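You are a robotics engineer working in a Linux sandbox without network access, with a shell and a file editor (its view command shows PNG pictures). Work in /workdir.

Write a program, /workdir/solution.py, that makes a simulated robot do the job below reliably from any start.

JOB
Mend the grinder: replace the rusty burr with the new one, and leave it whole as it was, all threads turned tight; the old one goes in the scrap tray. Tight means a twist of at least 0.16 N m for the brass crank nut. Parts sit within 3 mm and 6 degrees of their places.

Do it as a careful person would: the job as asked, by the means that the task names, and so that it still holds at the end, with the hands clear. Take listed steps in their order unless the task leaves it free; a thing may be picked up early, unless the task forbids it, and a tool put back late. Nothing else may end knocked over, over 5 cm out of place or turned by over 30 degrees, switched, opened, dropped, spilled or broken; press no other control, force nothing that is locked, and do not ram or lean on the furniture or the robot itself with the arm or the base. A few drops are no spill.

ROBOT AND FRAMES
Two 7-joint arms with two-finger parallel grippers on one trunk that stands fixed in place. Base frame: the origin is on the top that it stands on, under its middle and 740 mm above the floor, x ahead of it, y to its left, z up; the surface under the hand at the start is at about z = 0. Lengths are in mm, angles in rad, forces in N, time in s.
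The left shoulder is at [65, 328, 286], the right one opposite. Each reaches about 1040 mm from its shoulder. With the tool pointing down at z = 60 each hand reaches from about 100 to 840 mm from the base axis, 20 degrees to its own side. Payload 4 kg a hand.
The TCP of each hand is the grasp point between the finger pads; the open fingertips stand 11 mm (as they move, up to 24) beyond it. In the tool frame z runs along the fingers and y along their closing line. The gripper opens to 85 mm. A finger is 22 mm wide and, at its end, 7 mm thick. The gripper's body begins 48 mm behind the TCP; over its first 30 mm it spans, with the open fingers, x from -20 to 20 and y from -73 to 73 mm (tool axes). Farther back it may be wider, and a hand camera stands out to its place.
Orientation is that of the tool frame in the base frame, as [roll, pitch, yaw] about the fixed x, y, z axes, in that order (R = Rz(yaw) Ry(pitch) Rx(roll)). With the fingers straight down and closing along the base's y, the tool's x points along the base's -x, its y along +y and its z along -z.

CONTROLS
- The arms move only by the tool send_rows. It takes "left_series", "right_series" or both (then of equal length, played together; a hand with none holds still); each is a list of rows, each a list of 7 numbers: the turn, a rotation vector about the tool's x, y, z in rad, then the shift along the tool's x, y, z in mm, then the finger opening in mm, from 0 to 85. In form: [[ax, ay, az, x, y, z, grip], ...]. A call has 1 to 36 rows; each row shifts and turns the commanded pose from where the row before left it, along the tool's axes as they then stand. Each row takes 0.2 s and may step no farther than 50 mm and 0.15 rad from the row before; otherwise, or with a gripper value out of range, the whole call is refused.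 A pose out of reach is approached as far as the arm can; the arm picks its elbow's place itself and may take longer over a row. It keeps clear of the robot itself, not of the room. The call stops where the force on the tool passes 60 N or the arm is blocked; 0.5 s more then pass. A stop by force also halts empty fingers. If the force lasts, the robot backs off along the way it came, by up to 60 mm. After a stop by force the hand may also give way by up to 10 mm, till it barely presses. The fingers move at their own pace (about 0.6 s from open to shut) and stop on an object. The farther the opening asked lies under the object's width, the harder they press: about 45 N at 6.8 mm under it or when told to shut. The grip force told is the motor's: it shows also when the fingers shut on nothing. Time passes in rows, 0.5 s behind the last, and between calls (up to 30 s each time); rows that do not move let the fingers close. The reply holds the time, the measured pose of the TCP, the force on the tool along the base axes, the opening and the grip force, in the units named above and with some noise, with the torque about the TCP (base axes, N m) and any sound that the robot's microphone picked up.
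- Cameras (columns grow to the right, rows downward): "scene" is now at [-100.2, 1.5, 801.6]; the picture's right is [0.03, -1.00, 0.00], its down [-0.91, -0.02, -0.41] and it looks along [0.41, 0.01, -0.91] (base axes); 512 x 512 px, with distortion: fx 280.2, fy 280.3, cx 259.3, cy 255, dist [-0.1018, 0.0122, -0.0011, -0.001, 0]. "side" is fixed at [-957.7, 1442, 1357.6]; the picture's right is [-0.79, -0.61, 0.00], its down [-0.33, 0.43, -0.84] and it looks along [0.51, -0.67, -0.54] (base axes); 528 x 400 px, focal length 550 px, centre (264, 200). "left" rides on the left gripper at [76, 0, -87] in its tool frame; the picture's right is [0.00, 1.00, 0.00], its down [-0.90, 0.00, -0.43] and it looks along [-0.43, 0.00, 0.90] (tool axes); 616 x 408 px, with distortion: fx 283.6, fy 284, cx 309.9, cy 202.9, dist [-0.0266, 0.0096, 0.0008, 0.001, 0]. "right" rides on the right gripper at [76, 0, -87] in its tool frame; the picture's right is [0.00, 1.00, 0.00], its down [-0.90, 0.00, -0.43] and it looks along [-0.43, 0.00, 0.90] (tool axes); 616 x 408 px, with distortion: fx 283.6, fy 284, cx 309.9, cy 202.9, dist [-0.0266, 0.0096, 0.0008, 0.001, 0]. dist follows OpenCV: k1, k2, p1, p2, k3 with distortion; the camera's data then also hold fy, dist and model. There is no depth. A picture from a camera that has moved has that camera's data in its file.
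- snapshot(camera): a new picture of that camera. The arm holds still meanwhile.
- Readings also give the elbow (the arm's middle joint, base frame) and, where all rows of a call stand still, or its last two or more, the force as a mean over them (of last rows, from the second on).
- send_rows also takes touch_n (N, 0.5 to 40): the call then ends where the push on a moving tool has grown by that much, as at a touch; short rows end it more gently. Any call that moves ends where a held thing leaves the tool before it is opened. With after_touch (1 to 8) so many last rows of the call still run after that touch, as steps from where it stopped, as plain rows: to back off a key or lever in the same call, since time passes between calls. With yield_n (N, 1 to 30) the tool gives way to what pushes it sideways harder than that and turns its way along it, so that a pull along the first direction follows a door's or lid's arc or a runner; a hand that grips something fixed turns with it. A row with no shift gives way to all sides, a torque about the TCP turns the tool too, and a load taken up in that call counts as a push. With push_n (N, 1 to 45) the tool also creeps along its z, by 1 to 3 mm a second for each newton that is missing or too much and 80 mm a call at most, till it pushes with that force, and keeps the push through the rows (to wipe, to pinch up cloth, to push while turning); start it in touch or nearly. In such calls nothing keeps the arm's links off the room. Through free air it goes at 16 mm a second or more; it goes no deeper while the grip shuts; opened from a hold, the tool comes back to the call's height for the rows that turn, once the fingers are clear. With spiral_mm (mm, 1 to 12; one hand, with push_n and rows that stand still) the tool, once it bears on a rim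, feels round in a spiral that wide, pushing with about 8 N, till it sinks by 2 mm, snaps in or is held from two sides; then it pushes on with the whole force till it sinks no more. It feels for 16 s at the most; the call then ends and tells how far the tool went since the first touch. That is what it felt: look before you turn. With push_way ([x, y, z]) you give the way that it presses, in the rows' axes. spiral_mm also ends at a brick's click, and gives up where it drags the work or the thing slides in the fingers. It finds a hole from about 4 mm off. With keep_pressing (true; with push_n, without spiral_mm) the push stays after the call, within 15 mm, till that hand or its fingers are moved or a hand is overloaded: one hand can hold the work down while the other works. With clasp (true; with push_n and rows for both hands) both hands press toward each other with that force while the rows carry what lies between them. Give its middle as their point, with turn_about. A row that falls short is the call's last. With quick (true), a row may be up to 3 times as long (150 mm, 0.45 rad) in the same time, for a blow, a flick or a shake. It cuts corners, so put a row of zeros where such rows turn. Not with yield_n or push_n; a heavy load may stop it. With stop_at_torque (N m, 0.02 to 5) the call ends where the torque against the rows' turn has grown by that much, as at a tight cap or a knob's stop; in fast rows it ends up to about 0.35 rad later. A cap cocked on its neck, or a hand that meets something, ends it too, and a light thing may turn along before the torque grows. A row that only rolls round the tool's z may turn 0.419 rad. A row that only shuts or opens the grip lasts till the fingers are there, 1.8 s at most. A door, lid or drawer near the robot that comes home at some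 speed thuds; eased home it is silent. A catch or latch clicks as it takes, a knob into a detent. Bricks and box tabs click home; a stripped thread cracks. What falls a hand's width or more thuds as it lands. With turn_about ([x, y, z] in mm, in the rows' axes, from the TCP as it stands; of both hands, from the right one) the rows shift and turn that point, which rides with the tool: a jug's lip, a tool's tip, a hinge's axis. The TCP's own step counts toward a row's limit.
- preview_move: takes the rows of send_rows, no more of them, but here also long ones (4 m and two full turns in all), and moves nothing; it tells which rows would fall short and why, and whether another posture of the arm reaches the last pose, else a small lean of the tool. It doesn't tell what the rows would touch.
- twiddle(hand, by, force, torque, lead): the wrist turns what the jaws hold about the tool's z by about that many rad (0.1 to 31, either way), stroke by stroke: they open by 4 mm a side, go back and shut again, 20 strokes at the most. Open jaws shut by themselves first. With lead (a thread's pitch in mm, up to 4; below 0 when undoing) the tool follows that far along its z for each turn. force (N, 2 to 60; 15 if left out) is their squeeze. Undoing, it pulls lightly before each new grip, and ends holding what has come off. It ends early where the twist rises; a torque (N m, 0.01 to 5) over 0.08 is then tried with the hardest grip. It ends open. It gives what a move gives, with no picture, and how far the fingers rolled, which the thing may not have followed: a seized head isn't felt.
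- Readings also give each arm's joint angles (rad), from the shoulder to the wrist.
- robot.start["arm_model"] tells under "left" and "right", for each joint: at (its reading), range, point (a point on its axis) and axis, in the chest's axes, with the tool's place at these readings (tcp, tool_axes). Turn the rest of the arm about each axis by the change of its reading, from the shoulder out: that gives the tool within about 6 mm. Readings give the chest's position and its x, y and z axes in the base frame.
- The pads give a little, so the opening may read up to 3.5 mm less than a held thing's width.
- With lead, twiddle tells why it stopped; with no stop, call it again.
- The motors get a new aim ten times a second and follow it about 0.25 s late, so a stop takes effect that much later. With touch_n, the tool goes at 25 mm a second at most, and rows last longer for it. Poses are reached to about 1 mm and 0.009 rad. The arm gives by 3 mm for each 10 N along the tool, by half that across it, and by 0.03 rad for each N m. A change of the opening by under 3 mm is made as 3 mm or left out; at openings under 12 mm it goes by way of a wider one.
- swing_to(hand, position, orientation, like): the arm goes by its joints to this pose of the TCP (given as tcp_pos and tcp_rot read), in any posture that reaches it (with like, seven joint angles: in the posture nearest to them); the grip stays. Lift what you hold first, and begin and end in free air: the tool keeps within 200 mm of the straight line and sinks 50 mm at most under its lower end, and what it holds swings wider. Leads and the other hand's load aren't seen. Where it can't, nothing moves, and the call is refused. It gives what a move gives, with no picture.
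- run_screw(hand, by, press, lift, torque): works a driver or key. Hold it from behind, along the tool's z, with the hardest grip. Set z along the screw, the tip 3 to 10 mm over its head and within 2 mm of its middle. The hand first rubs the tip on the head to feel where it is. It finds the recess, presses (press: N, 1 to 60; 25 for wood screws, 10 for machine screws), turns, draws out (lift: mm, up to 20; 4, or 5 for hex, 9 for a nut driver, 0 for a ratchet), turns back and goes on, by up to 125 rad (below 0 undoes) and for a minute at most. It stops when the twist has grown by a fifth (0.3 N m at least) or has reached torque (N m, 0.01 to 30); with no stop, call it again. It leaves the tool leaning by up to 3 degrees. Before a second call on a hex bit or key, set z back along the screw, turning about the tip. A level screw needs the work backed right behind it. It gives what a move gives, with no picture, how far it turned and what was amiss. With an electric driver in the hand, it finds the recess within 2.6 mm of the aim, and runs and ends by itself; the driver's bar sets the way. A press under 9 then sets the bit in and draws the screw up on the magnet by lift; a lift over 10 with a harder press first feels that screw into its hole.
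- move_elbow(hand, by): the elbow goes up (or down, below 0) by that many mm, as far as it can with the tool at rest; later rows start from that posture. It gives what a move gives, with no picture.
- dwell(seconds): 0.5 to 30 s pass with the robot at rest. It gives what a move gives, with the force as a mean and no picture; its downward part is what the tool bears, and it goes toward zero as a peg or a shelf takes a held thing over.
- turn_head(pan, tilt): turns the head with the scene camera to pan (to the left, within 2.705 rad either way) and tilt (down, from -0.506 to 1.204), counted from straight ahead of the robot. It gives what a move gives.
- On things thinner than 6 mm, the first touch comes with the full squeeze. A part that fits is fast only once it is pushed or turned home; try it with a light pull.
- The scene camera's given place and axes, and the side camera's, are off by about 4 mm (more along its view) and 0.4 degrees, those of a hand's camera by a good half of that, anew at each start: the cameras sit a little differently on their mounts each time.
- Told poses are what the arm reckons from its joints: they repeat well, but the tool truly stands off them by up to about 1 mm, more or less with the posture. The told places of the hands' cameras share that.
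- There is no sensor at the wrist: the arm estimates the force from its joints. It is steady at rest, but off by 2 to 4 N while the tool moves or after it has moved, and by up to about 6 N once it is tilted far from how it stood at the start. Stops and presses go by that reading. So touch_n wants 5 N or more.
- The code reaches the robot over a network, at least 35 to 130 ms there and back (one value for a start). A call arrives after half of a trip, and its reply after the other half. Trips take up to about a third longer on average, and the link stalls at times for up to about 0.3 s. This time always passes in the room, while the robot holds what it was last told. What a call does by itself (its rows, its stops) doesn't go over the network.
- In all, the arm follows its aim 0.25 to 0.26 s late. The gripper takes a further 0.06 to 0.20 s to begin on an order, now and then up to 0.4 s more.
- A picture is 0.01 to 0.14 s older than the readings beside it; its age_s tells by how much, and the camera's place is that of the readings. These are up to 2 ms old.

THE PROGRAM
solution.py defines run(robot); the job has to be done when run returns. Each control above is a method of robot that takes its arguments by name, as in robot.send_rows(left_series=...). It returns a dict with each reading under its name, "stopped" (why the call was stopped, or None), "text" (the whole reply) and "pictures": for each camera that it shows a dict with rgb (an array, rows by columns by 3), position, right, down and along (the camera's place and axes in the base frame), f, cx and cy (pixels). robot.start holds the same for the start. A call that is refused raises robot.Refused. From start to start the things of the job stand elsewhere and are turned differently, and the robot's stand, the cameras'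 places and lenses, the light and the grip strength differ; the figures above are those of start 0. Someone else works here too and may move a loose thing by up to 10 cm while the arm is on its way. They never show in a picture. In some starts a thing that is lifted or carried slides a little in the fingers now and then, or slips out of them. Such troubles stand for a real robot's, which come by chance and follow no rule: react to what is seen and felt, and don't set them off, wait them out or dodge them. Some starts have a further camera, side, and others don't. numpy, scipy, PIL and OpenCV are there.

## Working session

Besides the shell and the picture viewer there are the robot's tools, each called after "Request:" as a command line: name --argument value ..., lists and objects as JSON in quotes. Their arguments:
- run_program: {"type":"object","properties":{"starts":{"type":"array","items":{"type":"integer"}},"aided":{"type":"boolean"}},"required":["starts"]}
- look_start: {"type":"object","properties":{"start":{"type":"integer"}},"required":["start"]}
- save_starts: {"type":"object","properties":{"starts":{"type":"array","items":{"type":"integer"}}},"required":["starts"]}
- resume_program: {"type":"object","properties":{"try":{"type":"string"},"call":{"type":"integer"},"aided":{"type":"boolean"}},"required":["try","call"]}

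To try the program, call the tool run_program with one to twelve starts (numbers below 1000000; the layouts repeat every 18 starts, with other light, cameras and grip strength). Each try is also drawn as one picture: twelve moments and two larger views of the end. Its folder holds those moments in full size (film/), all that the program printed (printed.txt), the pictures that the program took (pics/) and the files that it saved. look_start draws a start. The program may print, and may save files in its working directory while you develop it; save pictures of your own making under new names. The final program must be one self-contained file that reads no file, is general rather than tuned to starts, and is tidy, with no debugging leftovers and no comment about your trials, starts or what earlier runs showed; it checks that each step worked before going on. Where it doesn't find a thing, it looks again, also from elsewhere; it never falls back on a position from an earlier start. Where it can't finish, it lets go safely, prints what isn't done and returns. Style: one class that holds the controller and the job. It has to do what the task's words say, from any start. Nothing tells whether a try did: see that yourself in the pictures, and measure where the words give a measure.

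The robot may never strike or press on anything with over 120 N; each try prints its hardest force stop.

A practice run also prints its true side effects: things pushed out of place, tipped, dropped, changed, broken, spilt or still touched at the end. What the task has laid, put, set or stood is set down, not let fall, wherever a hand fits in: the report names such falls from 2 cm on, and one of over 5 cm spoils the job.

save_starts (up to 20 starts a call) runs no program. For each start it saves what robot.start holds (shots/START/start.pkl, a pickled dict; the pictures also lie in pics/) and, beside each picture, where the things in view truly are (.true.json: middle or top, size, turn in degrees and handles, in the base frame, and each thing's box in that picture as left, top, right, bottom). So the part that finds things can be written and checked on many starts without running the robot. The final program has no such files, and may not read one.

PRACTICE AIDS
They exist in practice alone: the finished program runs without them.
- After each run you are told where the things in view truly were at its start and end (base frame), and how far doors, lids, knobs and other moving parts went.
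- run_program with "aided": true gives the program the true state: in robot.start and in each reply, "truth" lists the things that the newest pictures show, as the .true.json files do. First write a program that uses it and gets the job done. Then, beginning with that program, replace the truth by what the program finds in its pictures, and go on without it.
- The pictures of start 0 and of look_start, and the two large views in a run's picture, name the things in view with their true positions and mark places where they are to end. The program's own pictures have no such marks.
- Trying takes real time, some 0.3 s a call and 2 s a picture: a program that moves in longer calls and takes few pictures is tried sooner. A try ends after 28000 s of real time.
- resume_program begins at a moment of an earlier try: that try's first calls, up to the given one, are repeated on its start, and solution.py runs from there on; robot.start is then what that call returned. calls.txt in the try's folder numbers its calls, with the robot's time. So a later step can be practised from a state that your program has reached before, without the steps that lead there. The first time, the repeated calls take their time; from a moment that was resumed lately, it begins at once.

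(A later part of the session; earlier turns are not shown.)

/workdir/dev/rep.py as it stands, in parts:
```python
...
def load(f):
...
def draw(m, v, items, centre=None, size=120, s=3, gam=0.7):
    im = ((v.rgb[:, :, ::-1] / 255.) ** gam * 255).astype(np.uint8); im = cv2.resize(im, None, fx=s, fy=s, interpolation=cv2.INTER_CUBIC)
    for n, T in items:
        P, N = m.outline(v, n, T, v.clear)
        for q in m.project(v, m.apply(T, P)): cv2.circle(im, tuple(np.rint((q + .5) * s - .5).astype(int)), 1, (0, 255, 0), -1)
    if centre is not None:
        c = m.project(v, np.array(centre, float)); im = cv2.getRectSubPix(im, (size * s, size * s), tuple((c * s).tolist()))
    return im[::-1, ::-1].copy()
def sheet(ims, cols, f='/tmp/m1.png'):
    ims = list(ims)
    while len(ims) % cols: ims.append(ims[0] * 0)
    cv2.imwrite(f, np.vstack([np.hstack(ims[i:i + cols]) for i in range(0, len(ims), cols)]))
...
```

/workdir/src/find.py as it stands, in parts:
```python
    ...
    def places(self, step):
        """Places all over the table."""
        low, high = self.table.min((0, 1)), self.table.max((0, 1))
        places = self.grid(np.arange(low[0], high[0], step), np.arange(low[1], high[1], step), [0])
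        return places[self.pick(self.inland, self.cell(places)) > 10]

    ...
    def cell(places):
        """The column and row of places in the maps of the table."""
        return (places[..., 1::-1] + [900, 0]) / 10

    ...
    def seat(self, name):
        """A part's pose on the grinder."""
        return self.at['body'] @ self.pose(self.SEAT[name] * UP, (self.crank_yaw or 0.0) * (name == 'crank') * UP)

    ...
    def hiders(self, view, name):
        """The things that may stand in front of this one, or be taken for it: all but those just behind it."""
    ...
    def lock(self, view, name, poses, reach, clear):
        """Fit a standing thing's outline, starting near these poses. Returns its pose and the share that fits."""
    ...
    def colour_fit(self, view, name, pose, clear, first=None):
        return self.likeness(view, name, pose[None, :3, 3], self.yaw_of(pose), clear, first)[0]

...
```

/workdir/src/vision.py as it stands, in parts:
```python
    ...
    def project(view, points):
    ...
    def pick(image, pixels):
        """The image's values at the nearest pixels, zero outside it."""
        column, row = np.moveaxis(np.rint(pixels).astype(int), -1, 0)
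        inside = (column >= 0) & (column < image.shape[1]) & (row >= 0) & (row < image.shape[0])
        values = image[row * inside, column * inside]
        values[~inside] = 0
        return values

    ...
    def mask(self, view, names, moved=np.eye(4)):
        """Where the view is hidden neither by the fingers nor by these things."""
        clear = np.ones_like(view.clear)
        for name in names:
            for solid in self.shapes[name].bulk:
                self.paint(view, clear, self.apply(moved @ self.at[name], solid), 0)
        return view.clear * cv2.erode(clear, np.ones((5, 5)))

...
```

Request:
run_program --starts '[36,38,39,42,44,45,46,47,52,53,50,51]' --aided true

```text
start 36: the program ran to its end; ended at 988 s after 477 calls; force stops 0; side effects: none; picture: runs/036_start36/film.png
truly, at the start (base frame, mm): spice grinder body middle [184.0, 84.0, 86.0], turned -66.0 degrees; new burr middle [249.0, 228.0, 11.0], turned -115.0 degrees; copper hopper middle [184.0, 84.0, 105.0], turned -66.0 degrees; grinder crank middle [199.0, 49.0, 162.0], turned -66.0 degrees; brass crank nut middle [184.0, 84.0, 166.0], turned -66.0 degrees; rusty burr middle [184.0, 84.0, 86.0], turned -66.0 degrees; scrap tray top [251.0, -134.0, 4.0], turned -89.0 degrees; spice grinder leaflet middle [588.0, -114.0, 133.0], turned -78.0 degrees; scrap tray middle [251.0, -134.0, 11.0], turned -89.0 degrees
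truly, at the end (base frame, mm): spice grinder body middle [184.0, 85.0, 86.0], turned -66.0 degrees; new burr middle [249.0, 228.0, 11.0], turned -115.0 degrees; copper hopper middle [527.0, 360.0, 33.0], turned -6.0 degrees; grinder crank middle [510.0, 240.0, 20.0], turned 170.0 degrees; brass crank nut middle [375.0, 29.0, 8.0], turned 26.0 degrees; rusty burr middle [184.0, 85.0, 86.0], turned -70.0 degrees; scrap tray top [251.0, -134.0, 4.0], turned -89.0 degrees
Setback: the old burr has slipped out of the fingers.
Setback: the old burr does not stay in its place.
Setback: the old burr does not stay in its place.
Setback: the old burr does not stay in its place.
Setback: the old burr does not stay in its place.
Setback: the old burr does not stay in its place.
Setback: the old burr does not stay in its place.
Setback: the old burr does not stay in its place.
Setback: the old burr does not stay in its place.
Setback: the old burr does not stay in its place.
Stopped: the old burr does not stay in its place. Not done: scrapping the old burr, fitting the new burr, fitting the hopper, fitting the crank, fitting the nut.

start 38: the program ran to its end; ended at 694 s after 414 calls; force stops 0; side effects: none; picture: runs/036_start38/film.png
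truly, at the start (base frame, mm): spice grinder body middle [561.0, -195.0, 86.0], turned 0.0 degrees; new burr middle [605.0, 6.0, 11.0], turned 63.0 degrees; copper hopper middle [561.0, -195.0, 105.0], turned 0.0 degrees; grinder crank middle [600.0, -195.0, 162.0], turned 0.0 degrees; brass crank nut middle [561.0, -195.0, 166.0], turned 0.0 degrees; rusty burr middle [561.0, -195.0, 86.0], turned 0.0 degrees; scrap tray top [750.0, -151.0, 4.0], turned -27.0 degrees
truly, at the end (base frame, mm): spice grinder body middle [562.0, -195.0, 86.0], turned 0.0 degrees; new burr middle [562.0, -195.0, 86.0], turned 53.0 degrees; copper hopper middle [561.0, -195.0, 105.0], turned -172.0 degrees; grinder crank middle [600.0, -195.0, 162.0], turned 0.0 degrees; brass crank nut middle [562.0, -195.0, 166.0], turned 30.0 degrees; rusty burr middle [754.0, -146.0, 15.0], turned 104.0 degrees; scrap tray top [750.0, -151.0, 4.0], turned -27.0 degrees
Setback: the nut has slipped out of the fingers.
The grinder is mended.

start 39: the program ran to its end; ended at 672 s after 405 calls; force stops 0; side effects: none; picture: runs/036_start39/film.png
truly, at the start (base frame, mm): spice grinder body middle [422.0, -109.0, 86.0], turned -13.0 degrees; new burr middle [212.0, -30.0, 11.0], turned 146.0 degrees; copper hopper middle [422.0, -109.0, 105.0], turned -13.0 degrees; grinder crank middle [459.0, -117.0, 162.0], turned -13.0 degrees; brass crank nut middle [422.0, -109.0, 166.0], turned -13.0 degrees; rusty burr middle [422.0, -109.0, 86.0], turned -13.0 degrees; scrap tray top [604.0, -63.0, 4.0], turned 24.0 degrees; scrap tray middle [604.0, -63.0, 11.0], turned 24.0 degrees
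truly, at the end (base frame, mm): spice grinder body middle [422.0, -109.0, 86.0], turned -13.0 degrees; new burr middle [422.0, -109.0, 86.0], turned 158.0 degrees; copper hopper middle [422.0, -110.0, 105.0], turned -4.0 degrees; grinder crank middle [459.0, -118.0, 162.0], turned -13.0 degrees; brass crank nut middle [422.0, -109.0, 166.0], turned 87.0 degrees; rusty burr middle [601.0, -56.0, 15.0], turned 7.0 degrees; scrap tray top [604.0, -63.0, 4.0], turned 24.0 degrees
The grinder is mended.

start 42: the program ran to its end; ended at 654 s after 395 calls; force stops 0; side effects: none; picture: runs/036_start42/film.png
truly, at the start (base frame, mm): spice grinder body middle [389.0, -122.0, 86.0], turned -11.0 degrees; new burr middle [231.0, 6.0, 11.0], turned -150.0 degrees; copper hopper middle [389.0, -122.0, 105.0], turned -11.0 degrees; grinder crank middle [426.0, -130.0, 162.0], turned -11.0 degrees; brass crank nut middle [389.0, -122.0, 166.0], turned -11.0 degrees; rusty burr middle [389.0, -122.0, 86.0], turned -11.0 degrees; scrap tray top [638.0, -75.0, 4.0], turned 31.0 degrees; spice grinder leaflet middle [611.0, 148.0, 133.0], turned -1.0 degrees
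truly, at the end (base frame, mm): spice grinder body middle [389.0, -123.0, 86.0], turned -11.0 degrees; new burr middle [389.0, -123.0, 86.0], turned -20.0 degrees; copper hopper middle [388.0, -123.0, 105.0], turned -13.0 degrees; grinder crank middle [426.0, -130.0, 162.0], turned -11.0 degrees; brass crank nut middle [389.0, -123.0, 166.0], turned 76.0 degrees; rusty burr middle [640.0, -80.0, 15.0], turned -32.0 degrees; scrap tray top [638.0, -75.0, 4.0], turned 31.0 degrees
The grinder is mended.

start 44: the program ran to its end; ended at 710 s after 434 calls; force stops 0; side effects: none; picture: runs/036_start44/film.png
truly, at the start (base frame, mm): spice grinder body middle [376.0, -169.0, 86.0], turned -13.0 degrees; new burr middle [493.0, -26.0, 11.0], turned 106.0 degrees; copper hopper middle [376.0, -169.0, 105.0], turned -13.0 degrees; grinder crank middle [413.0, -178.0, 162.0], turned -13.0 degrees; brass crank nut middle [376.0, -169.0, 166.0], turned -13.0 degrees; rusty burr middle [376.0, -169.0, 86.0], turned -13.0 degrees; scrap tray top [660.0, -64.0, 4.0], turned -35.0 degrees; spice grinder leaflet middle [672.0, 153.0, 133.0], turned -7.0 degrees
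truly, at the end (base frame, mm): spice grinder body middle [376.0, -169.0, 86.0], turned -13.0 degrees; new burr middle [375.0, -169.0, 86.0], turned 106.0 degrees; copper hopper middle [376.0, -169.0, 105.0], turned -14.0 degrees; grinder crank middle [413.0, -178.0, 162.0], turned -14.0 degrees; brass crank nut middle [376.0, -169.0, 166.0], turned 76.0 degrees; rusty burr middle [662.0, -58.0, 15.0], turned 108.0 degrees; scrap tray top [660.0, -64.0, 4.0], turned -35.0 degrees
Setback: the tray does not stay in its place.
The grinder is mended.

start 45: the program ran to its end; ended at 751 s after 457 calls; force stops 0; side effects: none; picture: runs/036_start45/film.png
truly, at the start (base frame, mm): spice grinder body middle [581.0, -185.0, 86.0], turned 45.0 degrees; new burr middle [406.0, 41.0, 11.0], turned 175.0 degrees; copper hopper middle [581.0, -185.0, 105.0], turned 45.0 degrees; grinder crank middle [607.0, -158.0, 162.0], turned 45.0 degrees; brass crank nut middle [581.0, -185.0, 166.0], turned 45.0 degrees; scrap tray top [729.0, 1.0, 4.0], turned 4.0 degrees
truly, at the end (base frame, mm): spice grinder body middle [580.0, -185.0, 86.0], turned 45.0 degrees; new burr middle [580.0, -185.0, 86.0], turned 174.0 degrees; copper hopper middle [580.0, -185.0, 105.0], turned 42.0 degrees; grinder crank middle [607.0, -158.0, 162.0], turned 45.0 degrees; brass crank nut middle [580.0, -185.0, 166.0], turned 43.0 degrees; rusty burr middle [729.0, 7.0, 15.0], turned 165.0 degrees; scrap tray top [729.0, 1.0, 4.0], turned 4.0 degrees
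Setback: the crank has slipped out of the fingers.
Setback: the hopper has slipped out of the fingers.
Setback: the nut has slipped out of the fingers.
The grinder is mended.

start 46: the program ran to its end; ended at 748 s after 441 calls; force stops 0; side effects: none; picture: runs/036_start46/film.png
truly, at the start (base frame, mm): spice grinder body middle [694.0, -185.0, 86.0], turned -12.0 degrees; new burr middle [532.0, -42.0, 11.0], turned -3.0 degrees; copper hopper middle [694.0, -185.0, 105.0], turned -12.0 degrees; grinder crank middle [731.0, -193.0, 162.0], turned -12.0 degrees; brass crank nut middle [694.0, -185.0, 166.0], turned -12.0 degrees; scrap tray top [915.0, -80.0, 4.0], turned -22.0 degrees
truly, at the end (base frame, mm): spice grinder body middle [694.0, -185.0, 86.0], turned -12.0 degrees; new burr middle [694.0, -185.0, 86.0], turned 8.0 degrees; copper hopper middle [695.0, -186.0, 105.0], turned 8.0 degrees; grinder crank middle [732.0, -193.0, 162.0], turned -12.0 degrees; brass crank nut middle [694.0, -185.0, 166.0], turned 94.0 degrees; rusty burr middle [919.0, -76.0, 15.0], turned 48.0 degrees; scrap tray top [915.0, -80.0, 4.0], turned -22.0 degrees
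Setback: the crank has slipped out of the fingers.
The grinder is mended.

start 47: the program ran to its end; ended at 739 s after 457 calls; force stops 0; side effects: none; picture: runs/036_start47/film.png
truly, at the start (base frame, mm): spice grinder body middle [482.0, -149.0, 86.0], turned -41.0 degrees; new burr middle [432.0, -1.0, 11.0], turned 177.0 degrees; copper hopper middle [482.0, -149.0, 105.0], turned -41.0 degrees; grinder crank middle [511.0, -174.0, 162.0], turned -41.0 degrees; brass crank nut middle [482.0, -149.0, 166.0], turned -41.0 degrees; rusty burr middle [482.0, -149.0, 86.0], turned -41.0 degrees; scrap tray top [703.0, -23.0, 4.0], turned 34.0 degrees; spice grinder leaflet middle [638.0, 204.0, 133.0], turned 9.0 degrees; scrap tray middle [703.0, -23.0, 11.0], turned 34.0 degrees
truly, at the end (base frame, mm): spice grinder body middle [482.0, -149.0, 86.0], turned -41.0 degrees; new burr middle [482.0, -150.0, 86.0], turned -54.0 degrees; copper hopper middle [481.0, -149.0, 105.0], turned -41.0 degrees; grinder crank middle [511.0, -174.0, 162.0], turned -41.0 degrees; brass crank nut middle [482.0, -149.0, 166.0], turned 34.0 degrees; rusty burr middle [708.0, -26.0, 15.0], turned -52.0 degrees; scrap tray top [703.0, -23.0, 4.0], turned 34.0 degrees
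Setback: the tray does not stay in its place.
The grinder is mended.

start 52: the program ran to its end; ended at 647 s after 389 calls; force stops 0; side effects: none; picture: runs/036_start52/film.png
truly, at the start (base frame, mm): spice grinder body middle [460.0, -60.0, 86.0], turned 33.0 degrees; new burr middle [277.0, -129.0, 11.0], turned -171.0 degrees; copper hopper middle [460.0, -60.0, 105.0], turned 33.0 degrees; grinder crank middle [492.0, -40.0, 162.0], turned 33.0 degrees; brass crank nut middle [460.0, -60.0, 166.0], turned 33.0 degrees; rusty burr middle [460.0, -60.0, 86.0], turned 33.0 degrees; scrap tray top [808.0, -179.0, 4.0], turned 3.0 degrees
truly, at the end (base frame, mm): spice grinder body middle [460.0, -60.0, 86.0], turned 33.0 degrees; new burr middle [461.0, -61.0, 86.0], turned 22.0 degrees; copper hopper middle [461.0, -61.0, 105.0], turned 33.0 degrees; grinder crank middle [492.0, -40.0, 162.0], turned 33.0 degrees; brass crank nut middle [460.0, -60.0, 166.0], turned 105.0 degrees; rusty burr middle [808.0, -173.0, 15.0], turned 123.0 degrees; scrap tray top [808.0, -179.0, 4.0], turned 3.0 degrees
The grinder is mended.

start 53: the program ran to its end; ended at 615 s after 383 calls; force stops 0; side effects: none; picture: runs/036_start53/film.png
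truly, at the start (base frame, mm): spice grinder body middle [544.0, -137.0, 86.0], turned 56.0 degrees; new burr middle [395.0, 109.0, 11.0], turned -134.0 degrees; copper hopper middle [544.0, -137.0, 105.0], turned 56.0 degrees; grinder crank middle [565.0, -105.0, 162.0], turned 56.0 degrees; brass crank nut middle [544.0, -137.0, 166.0], turned 56.0 degrees; rusty burr middle [544.0, -137.0, 86.0], turned 56.0 degrees; scrap tray top [757.0, 5.0, 4.0], turned -30.0 degrees
truly, at the end (base frame, mm): spice grinder body middle [544.0, -137.0, 86.0], turned 56.0 degrees; new burr middle [543.0, -137.0, 86.0], turned -145.0 degrees; copper hopper middle [543.0, -137.0, 105.0], turned 56.0 degrees; grinder crank middle [565.0, -105.0, 162.0], turned 56.0 degrees; brass crank nut middle [544.0, -137.0, 166.0], turned 152.0 degrees; rusty burr middle [760.0, 10.0, 15.0], turned 55.0 degrees; scrap tray top [757.0, 5.0, 4.0], turned -30.0 degrees
The grinder is mended.

start 50: the program ran to its end; ended at 1393 s after 832 calls; force stops 0; side effects: none; picture: runs/036_start50/film.png
truly, at the start (base frame, mm): spice grinder body middle [245.0, 66.0, 86.0], turned -65.0 degrees; new burr middle [162.0, 206.0, 11.0], turned 8.0 degrees; copper hopper middle [245.0, 66.0, 105.0], turned -65.0 degrees; grinder crank middle [261.0, 31.0, 162.0], turned -65.0 degrees; brass crank nut middle [245.0, 66.0, 166.0], turned -65.0 degrees; rusty burr middle [245.0, 66.0, 86.0], turned -65.0 degrees; scrap tray top [313.0, -183.0, 4.0], turned -93.0 degrees; spice grinder leaflet middle [565.0, -216.0, 133.0], turned -89.0 degrees; scrap tray middle [313.0, -183.0, 11.0], turned -93.0 degrees
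truly, at the end (base frame, mm): spice grinder body middle [244.0, 66.0, 86.0], turned -64.0 degrees; new burr middle [162.0, 206.0, 11.0], turned 8.0 degrees; copper hopper middle [524.0, 357.0, 33.0], turned -5.0 degrees; grinder crank middle [524.0, 234.0, 20.0], turned 170.0 degrees; brass crank nut middle [452.0, 101.0, 8.0], turned 46.0 degrees; rusty burr middle [317.0, -186.0, 15.0], turned 56.0 degrees; scrap tray top [313.0, -183.0, 4.0], turned -93.0 degrees
Setback: the new burr does not stay in its place.
Setback: the arm fell short of its aim.
Setback: the arm fell short of its aim.
Setback: the arm fell short of its aim.
Setback: the arm finds no way to its aim.
Setback: the new burr does not stay in its place.
Setback: the new burr does not stay in its place.
Setback: the new burr does not stay in its place.
Setback: the new burr does not stay in its place.
Setback: the arm fell short of its aim.
Stopped: the arm fell short of its aim. Not done: fitting the new burr, fitting the hopper, fitting the crank, fitting the nut.

start 51: the program ran to its end; ended at 650 s after 402 calls; force stops 0; side effects: none; picture: runs/036_start51/film.png
truly, at the start (base frame, mm): spice grinder body middle [617.0, 143.0, 86.0], turned 172.0 degrees; new burr middle [730.0, -99.0, 11.0], turned -74.0 degrees; copper hopper middle [617.0, 143.0, 105.0], turned 172.0 degrees; grinder crank middle [579.0, 148.0, 162.0], turned 172.0 degrees; brass crank nut middle [617.0, 143.0, 166.0], turned 172.0 degrees; scrap tray top [433.0, 102.0, 4.0], turned 145.0 degrees; spice grinder leaflet middle [428.0, -198.0, 133.0], turned -163.0 degrees; scrap tray middle [433.0, 102.0, 11.0], turned 145.0 degrees
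truly, at the end (base frame, mm): spice grinder body middle [617.0, 143.0, 86.0], turned 171.0 degrees; new burr middle [618.0, 143.0, 86.0], turned 38.0 degrees; copper hopper middle [617.0, 144.0, 105.0], turned 173.0 degrees; grinder crank middle [579.0, 149.0, 162.0], turned 171.0 degrees; brass crank nut middle [617.0, 143.0, 166.0], turned -97.0 degrees; rusty burr middle [441.0, 102.0, 15.0], turned -169.0 degrees; scrap tray top [433.0, 102.0, 4.0], turned 145.0 degrees; spice grinder leaflet middle [428.0, -198.0, 133.0], turned -163.0 degrees
The grinder is mended.
```

```bash
cd /workdir; cat dev/lg.sh; grep -n "RAISED\|IDENT\|!! " runs/036_start36/log.txt | head -20 | cut -c1-200; n=$(grep -n "has slipped" runs/036_start36/log.txt | head -1 | cut -d: -f1); sed -n "$((n-12)),$((n+60))p" runs/036_start36/log.txt | sed 's/  */ /g' | cut -c1-170
```

```text
#!/bin/bash
# usage: lg.sh run_start from to
awk -v a=${2:-0} -v b=${3:-99999} '$1>=a && $1<=b' /workdir/runs/$1/log.txt | grep -v -e '> travel' -e '= True' | sed -e 's/  */ /g' -e 's/\[ /[/g' -e 's/ \]/]/g' -e 's/send_ro //' | cut -c1-${4:-210}
306: 313.8     !! SLID old burr [-5.3 -0.  16.7] -> [-20.4   0.1  34.5] true [184.0, 85.0, 86.0] -70.0 0
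308: 313.8     !! RAISED Setback the old burr has slipped out of the fingers
341: 327.6        IDENT old burr 0.61 variant 0 est-true [-1.7  3.2 -3. ] tilt 0
362: 339.3        IDENT old burr 0.88 variant 2 est-true [-0.7  1.  -3.4] tilt 0
380: 352.9        IDENT old burr 0.49 variant 2 est-true [-3.7 -4.4 -3.4] tilt 0
397: 358.6          IDENT old burr 0.62 variant 2 est-true [-0.8  1.1 -3. ] tilt 0
415: 368.3        IDENT old burr 0.51 variant 0 est-true [-0.7  3.7 -2.7] tilt 0
433: 381.3        IDENT old burr 0.85 variant 2 est-true [-0.7  1.2 -3.5] tilt 0
451: 394.3        IDENT old burr 0.47 variant 0 est-true [-0.3  3.6 -2.8] tilt 0
468: 400.1          IDENT old burr 0.69 variant 1 est-true [ 7.7 -4.9  8. ] tilt 0
472: 400.1     !! RAISED Setback the old burr does not stay in its place
494: 410.8        IDENT old burr 0.55 variant 0 est-true [-3.5  3.  -2.7] tilt 0
512: 423.7        IDENT old burr 0.83 variant 2 est-true [-0.8  0.8 -3.5] tilt 0
530: 435.4        IDENT old burr 0.51 variant 0 est-true [-0.1  3.  -2.7] tilt 0
548: 448.3        IDENT old burr 0.88 variant 2 est-true [-0.6  0.9 -3.5] tilt 0
566: 457.3        IDENT old burr 0.41 variant 0 est-true [-3.3  0.2 -2.6] tilt 0
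583: 461.4          IDENT old burr 0.76 variant 0 est-true [-2.8  1.  -3. ] tilt 0
587: 461.4     !! RAISED Setback the old burr does not stay in its place
609: 476.4        IDENT old burr 0.87 variant 2 est-true [-0.7  1.  -3.5] tilt 0
627: 487.8        IDENT old burr 0.49 variant 0 est-true [-0.1  3.2 -2.8] tilt 0
 300.8 = True
 301.9 #146 send_ro 1 [189.1 88. 225.3] w 61.9 F [ 0.7 0.2 -0.5] q [-0.1 0.3 -0.7 2.1 -0.4 1.1 2.3] ez 683 
 306.7 #147 send_ro 11 8 [188.2 88.2 120.7] w 61.9 F [-1.2 0.1 -0.5] q [ 0. 0.6 -0.6 2.2 -0.4 0.8 2.3] ez 633 
 307.5 #148 send_ro 1 [188.4 88.3 120. ] w 61.9 F [-1.6 1.3 -0.3] q [ 0. 0.6 -0.6 2.2 -0.4 0.8 2.3] ez 632 
 308.3 #149 send_ro 1 [188.2 88.3 120. ] w 61.9 F [1.5 0.3 0.6] q [ 0. 0.6 -0.6 2.2 -0.4 0.8 2.4] ez 633 
 310.4 #150 send_ro 7 7 [188.1 88.3 101.6] w 61.9 F [-0.1 1.9 -0.6] q [ 0. 0.7 -0.6 2.2 -0.4 0.7 2.4] ez 618 
 310.4 > close_on old burr
 311.6 #151 send_ro 1 [189.2 88. 102.5] w 43.6 F [1.5 1.9 3.2] q [ 0. 0.7 -0.6 2.2 -0.4 0.7 2.4] ez 620 
 311.6 > draw_off
 312.4 #152 send_ro 1 [188.4 88.2 102.4] w 43.6 F [0. 1.1 0.4] q [ 0. 0.7 -0.6 2.2 -0.4 0.7 2.4] ez 620 est-true [-0. -0. -0.6] tilt 0 
 313.8 !! SLID old burr [-5.3 -0. 16.7] -> [-20.4 0.1 34.5] true [184.0, 85.0, 86.0] -70.0 0
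 313.8 #153 send_ro 23 12 [188.7 87.8 125.7] w 36.4 F [0.3 0.6 0.5] q [-0. 0.6 -0.6 2.2 -0.4 0.8 2.3] ez 635 est-true [-0.7 -0.4 22.7] tilt 0 stopped in row 5 (left hand)
 313.8 !! RAISED Setback the old burr has slipped out of the fingers
 313.8 > recover
 314.8 #154 send_ro 1 [188.5 87.8 125.5] w 48.4 F [ 0.6 0.1 -0.7] q [-0. 0.6 -0.6 2.2 -0.4 0.8 2.3] ez 635 
 320.0 #155 send_ro 15 15 [188.6 88.9 240.3] w 48.4 F [-0.2 0.4 0. ] q [-0.1 0.3 -0.7 2.1 -0.4 1.2 2.3] ez 688 
 321.2 #156 send_ro 1 [188.6 88.9 240.2] w 85.2 F [-0.4 0.4 0.2] q [-0.1 0.3 -0.7 2.1 -0.4 1.2 2.3] ez 688 
 321.2 > seek old burr
 321.2 > overlook 235
 321.2 > travel
 324.9 #157 send_ro 14 [183.8 85.4 239.5] w 85.2 F [ 1. 1.6 -0.9] q [ 0.4 0. -0.7 2.1 0. 1. -0.1] ez 707 
 325.7 #158 send_ro 1 12 [182.8 85.3 234.9] w 85.2 F [-0.3 0.8 0.7] q [ 0.4 0. -0.7 2.1 0. 1. -0.1] ez 706 
 325.7 #159 PIC 17
 325.7 > locate body
 325.7 refine body share 0.96 [183. 85.4 -0.5] tilt 0.0 est-true [-1. 0.4 -0.5] tilt 0
 325.7 refine body share 0.96 [183. 85.4 -0.5] tilt 0.0 est-true [-1. 0.4 -0.5] tilt 0
 325.7 = True
 325.7 > on_shaft old burr
 325.7 refine old burr 0 share 0.39 [183. 85.6 74.5] tilt 0.0 est-true [-1. 0.6 -0.5] tilt 0
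 325.7 = False
 325.7 > search old burr
 325.7 > glance old burr
 325.7 > overlook
 325.7 > travel
 327.6 #160 send_ro 4 [183. 84.8 270.1] w 85.2 F [0.8 0.9 0.9] q [ 0.4 -0. -0.7 2. -0. 1.2 -0. ] ez 705 
 327.6 #161 PIC 18
 327.6 > locate old burr inf
 327.6 refine old burr 0 share 0.00 [183.4 84.6 0. ] tilt 0.0 est-true [ -0.6 -0.4 -75. ] tilt 0
 327.6 > identify old burr 0.0
 327.6 spot old burr 0 score 0.90 [191.3 84. 72. ] est-true [ 7.3 -1. -3. ] tilt 0
 327.6 refine old burr 0 share 0.61 [182.3 88.2 72. ] tilt 0.0 est-true [-1.7 3.2 -3. ] tilt 0
 327.6 spot old burr 1 score 1.00 [191.2 82.6 72. ] est-true [ 9.2 -2.7 8. ] tilt 0
 327.6 refine old burr 1 share 0.42 [181.7 75.4 72. ] tilt 0.0 est-true [-1.9 -7.6 8. ] tilt 0
 327.6 spot old burr 2 score 0.90 [191.5 86.5 72. ] est-true [ 7.5 1.5 -3. ] tilt 0
 327.6 refine old burr 2 share 0.56 [183.1 86.4 72. ] tilt 0.0 est-true [-0.9 1.4 -3. ] tilt 0
 327.6 IDENT old burr 0.61 variant 0 est-true [-1.7 3.2 -3. ] tilt 0
 327.6 = True
 327.6 = True
 327.6 > scrap
 327.6 > take old burr
 327.6 > approach old burr
 329.5 #162 send_ro 1 [183. 84.8 269.9] w 62.4 F [0.1 0.9 0.4] q [ 0.4 -0. -0.7 2. -0. 1.2 -0. ] ez 706 
 329.5 > travel
 334.6 #163 send_ro 22 [183.4 82.8 269.5] w 62.4 F [ 1.1 1.7 -2.9] q [ 1.1 0.5 -0.1 1.6 0.1 1.7 -3. ] ez 661 
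 339.3 #164 send_ro 11 12 [183. 83.3 169. ] w 62.4 F [-1.1 2.3 -0.9] q [ 1.4 0.6 0.2 1.7 0. 1.5 -2.9] ez 629 
 339.3 > find old burr
 339.3 #165 PIC 19
 339.3 > locate old burr
 339.3 refine old burr 0 share 0.00 [182.3 88.2 72. ] tilt 0.0 est-true [-1.7 3.2 -3. ] tilt 0
 339.3 > identify old burr 0.0
 339.3 spot old burr 0 score 0.98 [185.4 87.1 72. ] est-true [ 1.4 2.1 -3. ] tilt 0
 339.3 refine old burr 0 share 0.47 [183.9 85.3 72.2] tilt 0.0 est-true [-0.1 0.3 -2.8] tilt 0
 339.3 spot old burr 1 score 1.00 [193.1 85.5 72. ] est-true [11.1 0.3 8. ] tilt 0
 339.3 refine old burr 1 share 0.35 [186.5 76.8 71.9] tilt 0.0 est-true [ 1.8 -6.3 7.9] tilt 0
 339.3 spot old burr 2 score 0.98 [185.9 86.1 72. ] est-true [ 1.9 1.1 -3. ] tilt 0
 339.3 refine old burr 2 share 0.88 [183.3 86. 71.6] tilt 0.0 est-true [-0.7 1. -3.4] tilt 0
 339.3 IDENT old burr 0.88 variant 2 est-true [-0.7 1. -3.4] tilt 0
 339.3 = True
 339.3 = False
 340.8 #166 send_ro 1 [183.1 83.2 169.3] w 62.4 F [-1. 2.2 -0.9] q [ 1.4 0.6 0.2 1.7 0. 1.5 -2.9] ez 629 
 340.8 > travel
 348.2 #167 send_ro 33 [180.3 80.2 270.6] w 62.4 F [-0.5 1.2 -0.7] q [ 1. 0.4 -0.6 1.8 0.5 1.6 0.3] ez 676 
 352.9 #168 send_ro 11 12 [180.5 79.3 167.1] w 62.4 F [ 0.2 1.6 -0.6] q [ 1.1 0.6 -0.6 1.9 0.5 1.4 0.1] ez 641 
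```

```bash
cd /workdir; n=$(grep -n "> install new burr" runs/036_start50/log.txt | head -1 | cut -d: -f1); sed -n "$((n)),$((n+75))p" runs/036_start50/log.txt | sed 's/  */ /g' | cut -c1-190; grep -n "new burr" runs/036_start50/log.txt | head -3 | cut -c1-200
```

```text
 323.8 > install new burr
 323.8 > take new burr
 323.8 > approach new burr
 324.8 #168 send_ro 1 [ 312.5 -186.2 101.5] w 62.0 F [ 0.9 -0.6 -0.7] q [ 1.7 0.8 0.4 1.7 0.7 0.6 -1.8] ez 578 
 324.8 > travel
 332.7 #169 send_ro 36 [194.9 120.4 238.7] w 62.0 F [-1. 2.1 0.4] q [ 0.5 0.1 -0.1 2.1 -0.3 1.2 1.9] ez 705 
 335.2 #170 send_ro 10 [160.9 209.7 238.6] w 62.0 F [-0.5 2.9 -1.9] q [ 0.3 0.2 0. 2.2 -0.3 1.4 2.8] ez 699 
 341.4 #171 send_ro 15 12 [162.1 209. 95.6] w 62.0 F [-1.7 3.8 -0.4] q [ 0.2 0.6 -0.1 2.3 -0.3 0.9 2.9] ez 640 
 341.4 > find new burr
 341.4 #172 PIC 21
 341.4 > locate new burr
 341.4 refine new burr 0 share 0.83 [161.2 204.5 0.3] tilt 0.0 est-true [-0.8 -1.5 0.3] tilt 0
 341.4 = True
 341.4 = True
 342.3 #173 send_ro 1 [166.6 205.5 96.6] w 62.0 F [-1.2 3.6 -0.2] q [ 0.2 0.6 -0.2 2.3 -0.3 0.9 2.9] ez 638 
 344.9 #174 send_ro 5 8 [166. 205.2 46.7] w 62.0 F [ 0.1 3.1 -0.4] q [ 0.1 0.8 -0.3 2.3 -0.2 0.7 2.8] ez 594 
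 345.6 #175 send_ro 1 [166.1 205.4 44.8] w 62.0 F [-1.5 3.8 -0.1] q [ 0.1 0.8 -0.3 2.3 -0.2 0.7 2.8] ez 590 
 345.6 > find new burr 2.5
 345.6 #176 PIC 22
 345.6 > locate new burr
 345.6 refine new burr 0 share 0.76 [161. 204.5 1.2] tilt 0.0 est-true [-1. -1.5 1.2] tilt 0
 345.6 spot new burr 0 score 0.25 [178. 230. 0.] est-true [16. 24. 0.] tilt 0
 345.6 refine new burr 0 share 0.15 [170.5 221.2 0. ] tilt 0.0 est-true [ 8.5 15.2 0. ] tilt 0
 345.6 = False
 345.6 > search new burr
 345.6 > glance new burr
 345.6 > overlook
 345.6 > travel
 353.6 #177 send_ro 36 [161.7 204.4 270.9] w 62.0 F [ 0.1 1.1 -1.2] q [-0.3 -0.4 -0.6 2.2 -0.3 1.3 0.7] ez 666 
 354.8 #178 send_ro 3 [161.1 204.2 270.6] w 62.0 F [-0.5 1.2 -0.4] q [-0.3 -0.5 -0.6 2.2 -0.3 1.3 0.6] ez 655 
 354.8 #179 PIC 23
 354.8 > locate new burr inf
 354.8 refine new burr 0 share 0.84 [160.2 205. 0.2] tilt 0.0 est-true [-1.8 -1. 0.2] tilt 0
 354.8 = True
 354.8 = True
 354.8 = False
 354.8 > travel
 361.9 #180 send_ro 32 [165.1 205.5 270.2] w 62.0 F [ 0.3 2.8 -1.1] q [-0.1 0.2 -0.4 2.1 -0.3 1.5 2.7] ez 701 
 369.3 #181 send_ro 18 12 [164.2 206.3 97.6] w 62.0 F [-0.2 3.5 0.2] q [ 0. 0.6 -0.4 2.3 -0.2 0.9 2.7] ez 632 
 369.3 > find new burr
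 369.3 #182 PIC 24
 369.3 > locate new burr
 369.3 refine new burr 0 share 0.86 [161. 204.3 0.5] tilt 0.0 est-true [-1. -1.7 0.5] tilt 0
 369.3 = True
 369.3 = True
 370.2 #183 send_ro 1 [166.3 205. 97.6] w 62.0 F [-0.3 2.7 -1.4] q [ 0. 0.6 -0.4 2.3 -0.2 0.9 2.7] ez 632 
 372.7 #184 send_ro 6 8 [166.7 205.4 48. ] w 62.0 F [-1.9 4.3 -0.8] q [ 0. 0.8 -0.4 2.3 -0.1 0.7 2.7] ez 591 
 373.4 #185 send_ro 1 [165.9 205.1 45.2] w 62.0 F [-0.9 4.1 -1.6] q [ 0. 0.8 -0.4 2.3 -0.1 0.7 2.7] ez 588 
 374.2 #186 send_ro 1 [166.6 205.3 45.5] w 62.0 F [-0.3 4.3 0. ] q [ 0. 0.8 -0.4 2.3 -0.1 0.7 2.7] ez 588 
 374.2 > find new burr 2.5
 374.2 #187 PIC 25
 374.2 > locate new burr
 374.2 refine new burr 0 share 0.76 [161.2 204.5 1.2] tilt 0.0 est-true [-0.8 -1.5 1.2] tilt 0
 374.2 spot new burr 0 score 0.22 [168. 240. 0.] est-true [ 6. 34. 0.] tilt 0
 374.2 refine new burr 0 share 0.13 [173.1 248.3 -0. ] tilt 0.0 est-true [11.1 42.3 -0. ] tilt 0
 374.2 = False
 374.2 > search new burr
 374.2 > glance new burr
 374.2 > overlook
 374.2 > travel
 382.2 #188 send_ro 36 [161.4 204.4 269.8] w 62.0 F [-0.5 0.4 -0.5] q [-0.2 -0.4 -0.6 2.2 -0.3 1.3 0.7] ez 668 
 383.3 #189 send_ro 3 [160.7 204.4 270. ] w 62.0 F [-1.9 0. -1.1] q [-0.3 -0.5 -0.6 2.2 -0.3 1.3 0.6] ez 655 
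 383.3 #190 PIC 26
 383.3 > locate new burr inf
 383.3 refine new burr 0 share 0.82 [160.2 205. 0.5] tilt 0.0 est-true [-1.8 -1. 0.5] tilt 0
 383.3 = True
 383.3 = True
 383.3 = False
 383.3 > travel
 390.5 #191 send_ro 32 [165.2 205.9 269.7] w 62.0 F [-1. 2.3 -0.4] q [-0.1 0.2 -0.4 2.1 -0.3 1.5 2.7] ez 701 
 397.8 #192 send_ro 18 12 [165.3 205.9 97.3] w 62.0 F [0.1 3.1 0.2] q [ 0. 0.6 -0.4 2.3 -0.2 0.9 2.7] ez 633 
 397.8 > find new burr
 397.8 #193 PIC 27
 397.8 > locate new burr
 397.8 refine new burr 0 share 0.82 [161. 204.6 0.7] tilt 0.0 est-true [-1. -1.4 0.7] tilt 0
 397.8 = True
7:  10.4    spot new burr 0 score 1.00 [157.5 208.8   0. ] est-true [-4.5  2.8  0. ] tilt 0
8:  10.4    = ['leaflet', 'body', 'tray', 'new burr']
345: 323.8  > install new burr
```

```bash
cd /workdir; cat dev/rep.py; ls runs/036_start50/ | head -30; ls runs/036_start50/pics | head -5; grep -n "tray" runs/036_start44/log.txt | sed 's/  */ /g' | cut -c1-150 | head -40
```

```text
import sys, pickle, glob; sys.path.insert(0, '/workdir')
import numpy as np, cv2
src = ''.join(open(f'/workdir/src/{n}.py').read() for n in ('head', 'geom', 'models', 'vision', 'motion', 'find', 'job'))
exec(src)
np.set_printoptions(precision=1, suppress=True, linewidth=200)
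NAMES = {'body': 'spice grinder body', 'tray': 'scrap tray', 'new burr': 'new burr', 'leaflet': 'spice grinder leaflet', 'nut': 'brass crank nut', 'crank': 'grinder crank', 'hopper': 'copper hopper', 'old burr': 'rusty burr'}
MID = {'body': (0, 0, 86), 'tray': (0, 0, 11), 'new burr': (0, 0, 11), 'old burr': (0, 0, 11), 'leaflet': (0, 0, 133), 'nut': (0, 0, 7.5), 'crank': (36, 0, 20), 'hopper': (0, 0, 33)}
class R: pass
_starts = {}
def state(f): return pickle.load(open(f, 'rb'))[1]
def load(f):
    p, st = pickle.load(open(f, 'rb')); p['rgb'] = cv2.imdecode(p['rgb'], 1)
    lay = int(f.split('start')[1].split('/')[0]) % 18
    if lay not in _starts: _starts[lay] = pickle.load(open(f'/workdir/shots/{lay}/start.pkl', 'rb'))
    r = R(); r.start = _starts[lay]; m = Mender(r)
    for k, v in st.items():
        if k not in ('tool', 'width'): setattr(m, k, v)
    for k, v in st.get('variants', {}).items(): m.shapes[k] = m.lies[k][v]
    if isinstance(m.fitted, list): m.fitted = {n: np.linalg.inv(m.at['body']) @ m.at[n] if n in m.at else m.pose(m.SEAT[n] * UP) for n in m.fitted}
    hand = p['rgb'].shape[1] != 512
    v = m.develop(p, st['tool'], st['width']) if hand else m.develop(p); v.rgb = p['rgb']; m.aim = st['tool']
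    return m, v
def off(m, n, pose=None):
    t = m.truth.get(NAMES[n]); pose = m.at[n] if pose is None else pose
    return m.apply(pose @ m.shapes[n].lie, MID[n]) - t['centre'] if t else np.full(3, np.nan)
def tilt(T): return np.degrees(np.arccos(min(T[2, 2], 1)))
def draw(m, v, items, centre=None, size=120, s=3, gam=0.7):
    im = ((v.rgb[:, :, ::-1] / 255.) ** gam * 255).astype(np.uint8); im = cv2.resize(im, None, fx=s, fy=s, interpolation=cv2.INTER_CUBIC)
    for n, T in items:
        P, N = m.outline(v, n, T, v.clear)
        for q in m.project(v, m.apply(T, P)): cv2.circle(im, tuple(np.rint((q + .5) * s - .5).astype(int)), 1, (0, 255, 0), -1)
    if centre is not None:
        c = m.project(v, np.array(centre, float)); im = cv2.getRectSubPix(im, (size * s, size * s), tuple((c * s).tolist()))
    return im[::-1, ::-1].copy()
def sheet(ims, cols, f='/tmp/m1.png'):
    ims = list(ims)
    while len(ims) % cols: ims.append(ims[0] * 0)
    cv2.imwrite(f, np.vstack([np.hstack(ims[i:i + cols]) for i in range(0, len(ims), cols)]))
def files(pat): return sorted(glob.glob(f'/workdir/runs/{pat}/v_*.pkl'))
def var(m, n): return [x is m.shapes[n] for x in m.lies[n]].index(True)
calls.txt
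film
film.png
log.txt
pics
printed.txt
solution.py
v_001.pkl
v_002.pkl
v_003.pkl
v_004.pkl
v_005.pkl
v_006.pkl
v_007.pkl
v_008.pkl
v_009.pkl
v_010.pkl
v_011.pkl
v_012.pkl
v_013.pkl
v_014.pkl
v_015.pkl
v_016.pkl
v_017.pkl
v_018.pkl
v_019.pkl
v_020.pkl
v_021.pkl
v_022.pkl
v_023.pkl
000_left.json
000_left.png
000_right.json
000_right.png
000_scene.json
6: 17.0 spot tray score 1.00 [661.5 -63.5 0. ] 
8: 17.0 = ['leaflet', 'body', 'tray', 'new burr']
317: 316.7 > find tray
319: 316.7 > locate tray
320: 316.7 refine tray share 0.47 [659.8 -64.7 -0.1] tilt 0.0 est-true [-0.2 -0.7 -0.1] tilt 0
321: 316.7 spot tray score 0.33 [669.5 -53. 0. ] est-true [ 9.5 11. -0. ] tilt 0
322: 316.7 refine tray share 0.38 [680.4 -58.9 -0. ] tilt 0.0 est-true [20.4 5.1 -0. ] tilt 0
324: 316.7 > search tray
325: 316.7 > glance tray
330: 320.4 > locate tray inf
331: 320.4 refine tray share 0.41 [660.8 -60.3 -0. ] tilt 0.0 est-true [ 0.8 3.7 -0. ] tilt 0
332: 320.4 spot tray score 0.56 [675.9 -69.5 0. ] est-true [15.9 -5.5 -0. ] tilt 0
333: 320.4 refine tray share 0.21 [663.2 -63.8 -0. ] tilt 0.0 est-true [ 3.2 0.2 -0. ] tilt 0
336: 320.4 > glance tray
341: 322.0 > locate tray inf
342: 322.0 refine tray share 0.59 [658.2 -63.7 -0.1] tilt 0.0 est-true [-1.8 0.3 -0.1] tilt 0
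349: 330.4 > find tray
351: 330.4 > locate tray
352: 330.4 refine tray share 0.59 [660.6 -63.8 -0.4] tilt 0.0 est-true [ 0.6 0.2 -0.4] tilt 0
353: 330.4 spot tray score 0.44 [665. -50.5 0. ] est-true [ 5. 13.5 0. ] tilt 0
354: 330.4 refine tray share 0.27 [656.4 -61.8 -0.1] tilt 0.0 est-true [-3.6 2.2 -0.1] tilt 0
356: 330.4 > search tray
357: 330.4 > glance tray
362: 333.9 > locate tray inf
363: 333.9 refine tray share 0.62 [658.9 -63.6 -0.2] tilt 0.0 est-true [-1.1 0.4 -0.2] tilt 0
370: 342.3 > find tray
372: 342.3 > locate tray
373: 342.3 refine tray share 0.68 [660.5 -63.5 -0.5] tilt 0.0 est-true [ 0.5 0.5 -0.5] tilt 0
374: 342.3 spot tray score 0.41 [664.4 -50.5 0. ] est-true [ 4.4 13.5 0. ] tilt 0
375: 342.3 refine tray share 0.29 [671.5 -61.3 -0. ] tilt 0.0 est-true [11.5 2.7 -0. ] tilt 0
377: 342.3 > search tray
378: 342.3 > glance tray
383: 345.8 > locate tray inf
384: 345.8 refine tray share 0.60 [658.8 -63.3 -0.3] tilt 0.0 est-true [-1.2 0.7 -0.3] tilt 0
391: 354.2 > find tray
393: 354.2 > locate tray
394: 354.2 refine tray share 0.79 [660.1 -63.5 -0.7] tilt 0.0 est-true [ 0.1 0.5 -0.7] tilt 0
395: 354.2 spot tray score 0.40 [663.1 -50.5 0. ] est-true [ 3.1 13.5 0. ] tilt 0
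396: 354.2 refine tray share 0.25 [668.9 -58.5 -0. ] tilt 0.0 est-true [ 8.9 5.5 -0. ] tilt 0
398: 354.2 > search tray
```

```bash
cd /workdir; grep -n "PIC" runs/036_start44/log.txt | sed -n 17,26p | tr '\n' ' '; cat > /tmp/a.py <<'E'
exec(open('/workdir/dev/rep.py').read())
ims=[]
for f,n in (('036_start50/v_022','new burr'),('036_start50/v_021','new burr'),('036_start44/v_018','tray'),('036_start44/v_021','tray'),('036_start36/v_017','old burr'),('036_start36/v_019','old burr')):
    m,v=load('/workdir/runs/'+f+'.pkl')
    clear=m.mask(v,m.hiders(v,n))
    if n=='old burr': T=m.seat(n)
    else: T,sh=m.lock(v,n,[m.at[n]],4,clear); print(f,sh,[round(float(m.colour_fit(v,n,T,clear,k)),2) for k in (1,2,3,4)], m.hiders(v,n))
    im=draw(m,v,[(n,T)],s=1)
    ims.append(im)
sheet(ims,2)
E
python3 /tmp/a.py
```

```text
309: 305.1    #156 PIC 17 318: 316.7    #160 PIC 18 329: 320.4       #162 PIC 19 340: 322.0       #164 PIC 20 350: 330.4    #167 PIC 21 361: 333.9       #169 PIC 22 371: 342.3    #172 PIC 23 382: 345.8       #174 PIC 24 392: 354.2    #177 PIC 25 403: 358.5       #179 PIC 26 036_start50/v_022 0.7579797750117919 [1.0, 0.0, 0.0, 0.0] ['leaflet', 'body', 'old burr', 'hopper', 'crank', 'nut']
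036_start50/v_021 0.8250879511873971 [1.0, 0.0, 0.0, 0.0] ['leaflet', 'body', 'old burr', 'hopper', 'crank', 'nut']
036_start44/v_018 0.466061902057404 [0.23, 0.12, 0.1, 0.1] ['leaflet', 'body', 'hopper', 'crank', 'nut', 'new burr']
036_start44/v_021 0.5882352941176471 [0.07, 0.04, 0.03, 0.03] ['leaflet', 'body', 'hopper', 'crank', 'nut', 'new burr']
```

View /tmp/m1.png

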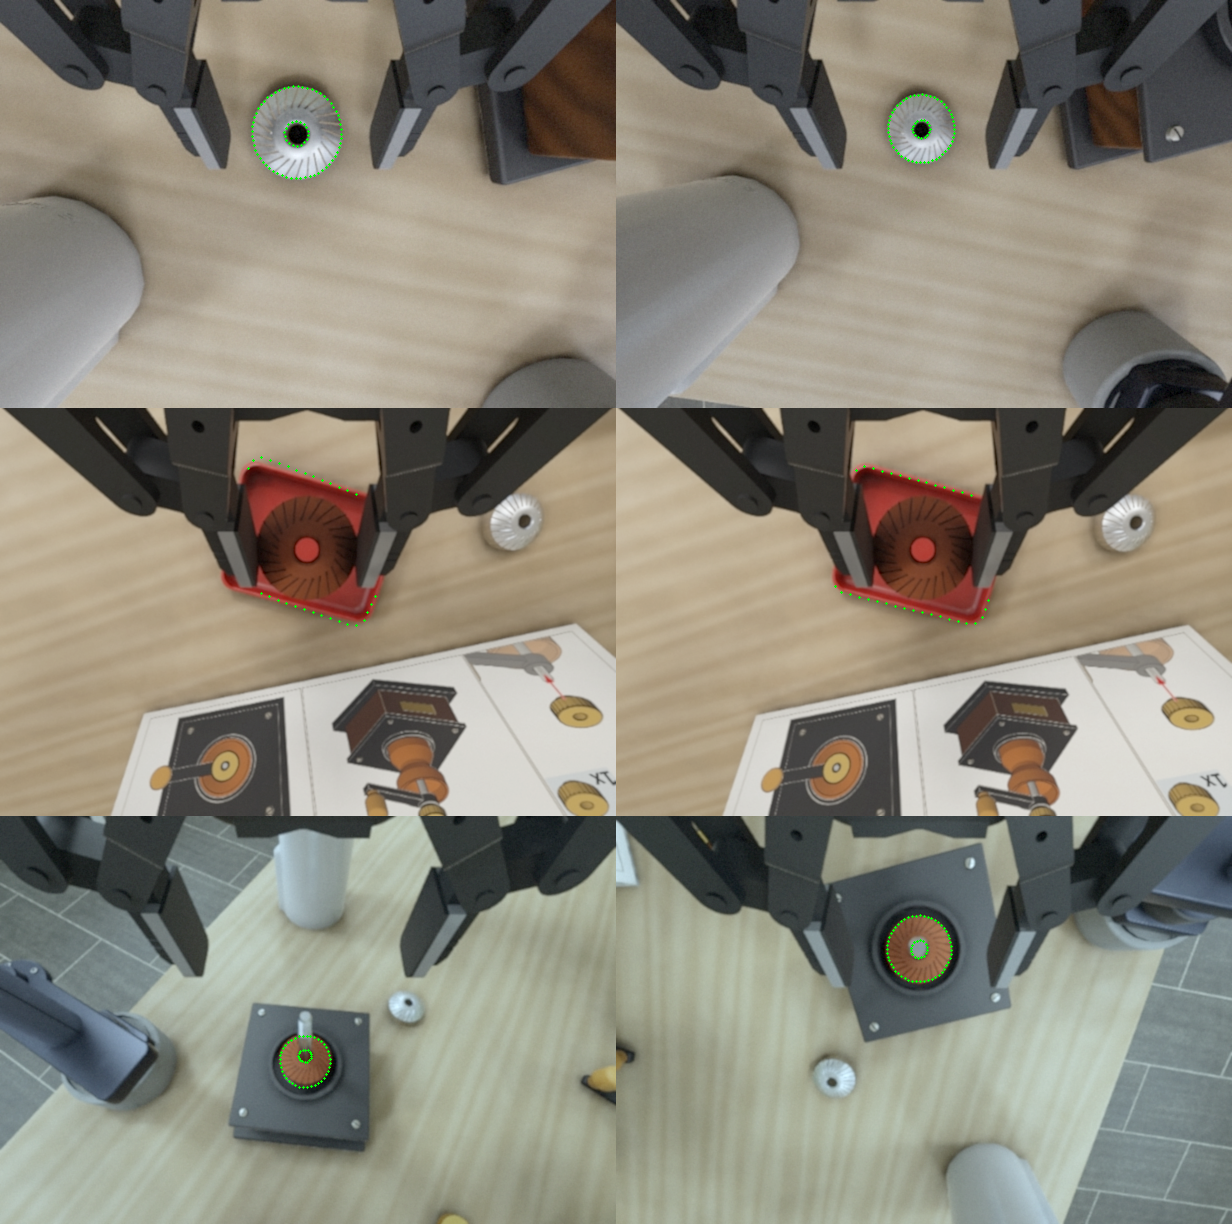

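```bash
cd /workdir; grep -n -A16 "def locate" src_bak2/find.py; cat > /tmp/a.py <<'E'
exec(open('/workdir/dev/rep.py').read())
for f in ('036_start50/v_022','036_start50/v_021','036_start50/v_003','036_start50/v_010','036_start36/v_017','036_start44/v_018'):
    m,v=load('/workdir/runs/'+f+'.pkl')
    soft=cv2.GaussianBlur(v.rgb.astype(np.float32),(0,0),.8); level=np.log(soft+8)
    tone = np.dstack([level[..., 1], level[..., 0] - level[..., 1], level[..., 2] - level[..., 1]])
    cells=m.places(10); px=m.project(v,cells); ok=(m.pick(v.clear,px)>0)&(m.pick(m.bare,m.cell(cells))>20)
    print(f,'scene wood',np.round(m.wood,3).tolist(),'true wood',np.round(np.median(m.pick(tone,px)[ok],0),3).tolist(), ok.sum(),'wood map',m.pick(v.maps['wood'],px)[ok].mean().round(2), 'steel',m.pick(v.maps['steel'],px)[ok].mean().round(2))
E
python3 /tmp/a.py
```

```text
81:    def locate(self, view, name, reach=140.0):
82-        """Find the grinder, or a thing on the table, within reach of where it was. Returns whether it was seen."""
83-        clear = self.mask(view, self.hiders(name))
84-        height = 0.6 if self.crank_yaw is not None else 3.0
85-        step = 7 if name in ('body', 'tray', 'hopper') else 4
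86-        places = self.places(step)
87-        if name in self.at:
88-            pose, share = self.lock(view, name, [self.at[name]], 4, clear, height)
89-            if share > 0.8 or share > 0.55 and self.likeness(view, name, pose[None, :3, 3], self.yaw_of(pose), clear)[0] > 0.1:
90-                self.record(name, pose)
91-                return True
92-            places = places[norm(places[:, :2] - self.at[name][:2, 3], axis=1) < reach]
93-        pose, score = self.spot(view, name, places, step, clear)
94-        if score < 0.08:
95-            return False
96-        turns = {'body': self.shapes['body'].yaws, 'tray': np.arange(-4, 5) * 0.05, 'crank': np.arange(-3, 4) * 0.04}.get(name, [0])
97-        pose, share = self.lock(view, name, [pose @ self.pose(turn=turn * UP) for turn in turns], 12 if step > 4 else 7, clear, height)
036_start50/v_022 scene wood [4.521999835968018, 0.2919999957084656, -0.3240000009536743] true wood [5.005000114440918, 0.07999999821186066, -0.1550000011920929] 378 wood map 0.0 steel 1.0
036_start50/v_021 scene wood [4.521999835968018, 0.2919999957084656, -0.3240000009536743] true wood [4.9029998779296875, 0.0820000022649765, -0.15800000727176666] 465 wood map 0.0 steel 1.0
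036_start50/v_003 scene wood [4.521999835968018, 0.2919999957084656, -0.3240000009536743] true wood [4.890999794006348, 0.09200000017881393, -0.18400000035762787] 2189 wood map 0.0 steel 0.99
036_start50/v_010 scene wood [4.521999835968018, 0.2919999957084656, -0.3240000009536743] true wood [4.823999881744385, 0.09300000220537186, -0.1809999942779541] 1477 wood map 0.0 steel 0.98
036_start36/v_017 scene wood [4.806000232696533, 0.17900000512599945, -0.30000001192092896] true wood [5.043000221252441, -0.04500000178813934, -0.16599999368190765] 1473 wood map 0.0 steel 0.99
036_start44/v_018 scene wood [4.728000164031982, 0.16899999976158142, -0.26600000262260437] true wood [4.939000129699707, 0.13099999725818634, -0.24500000476837158] 736 wood map 0.89 steel 0.08
```

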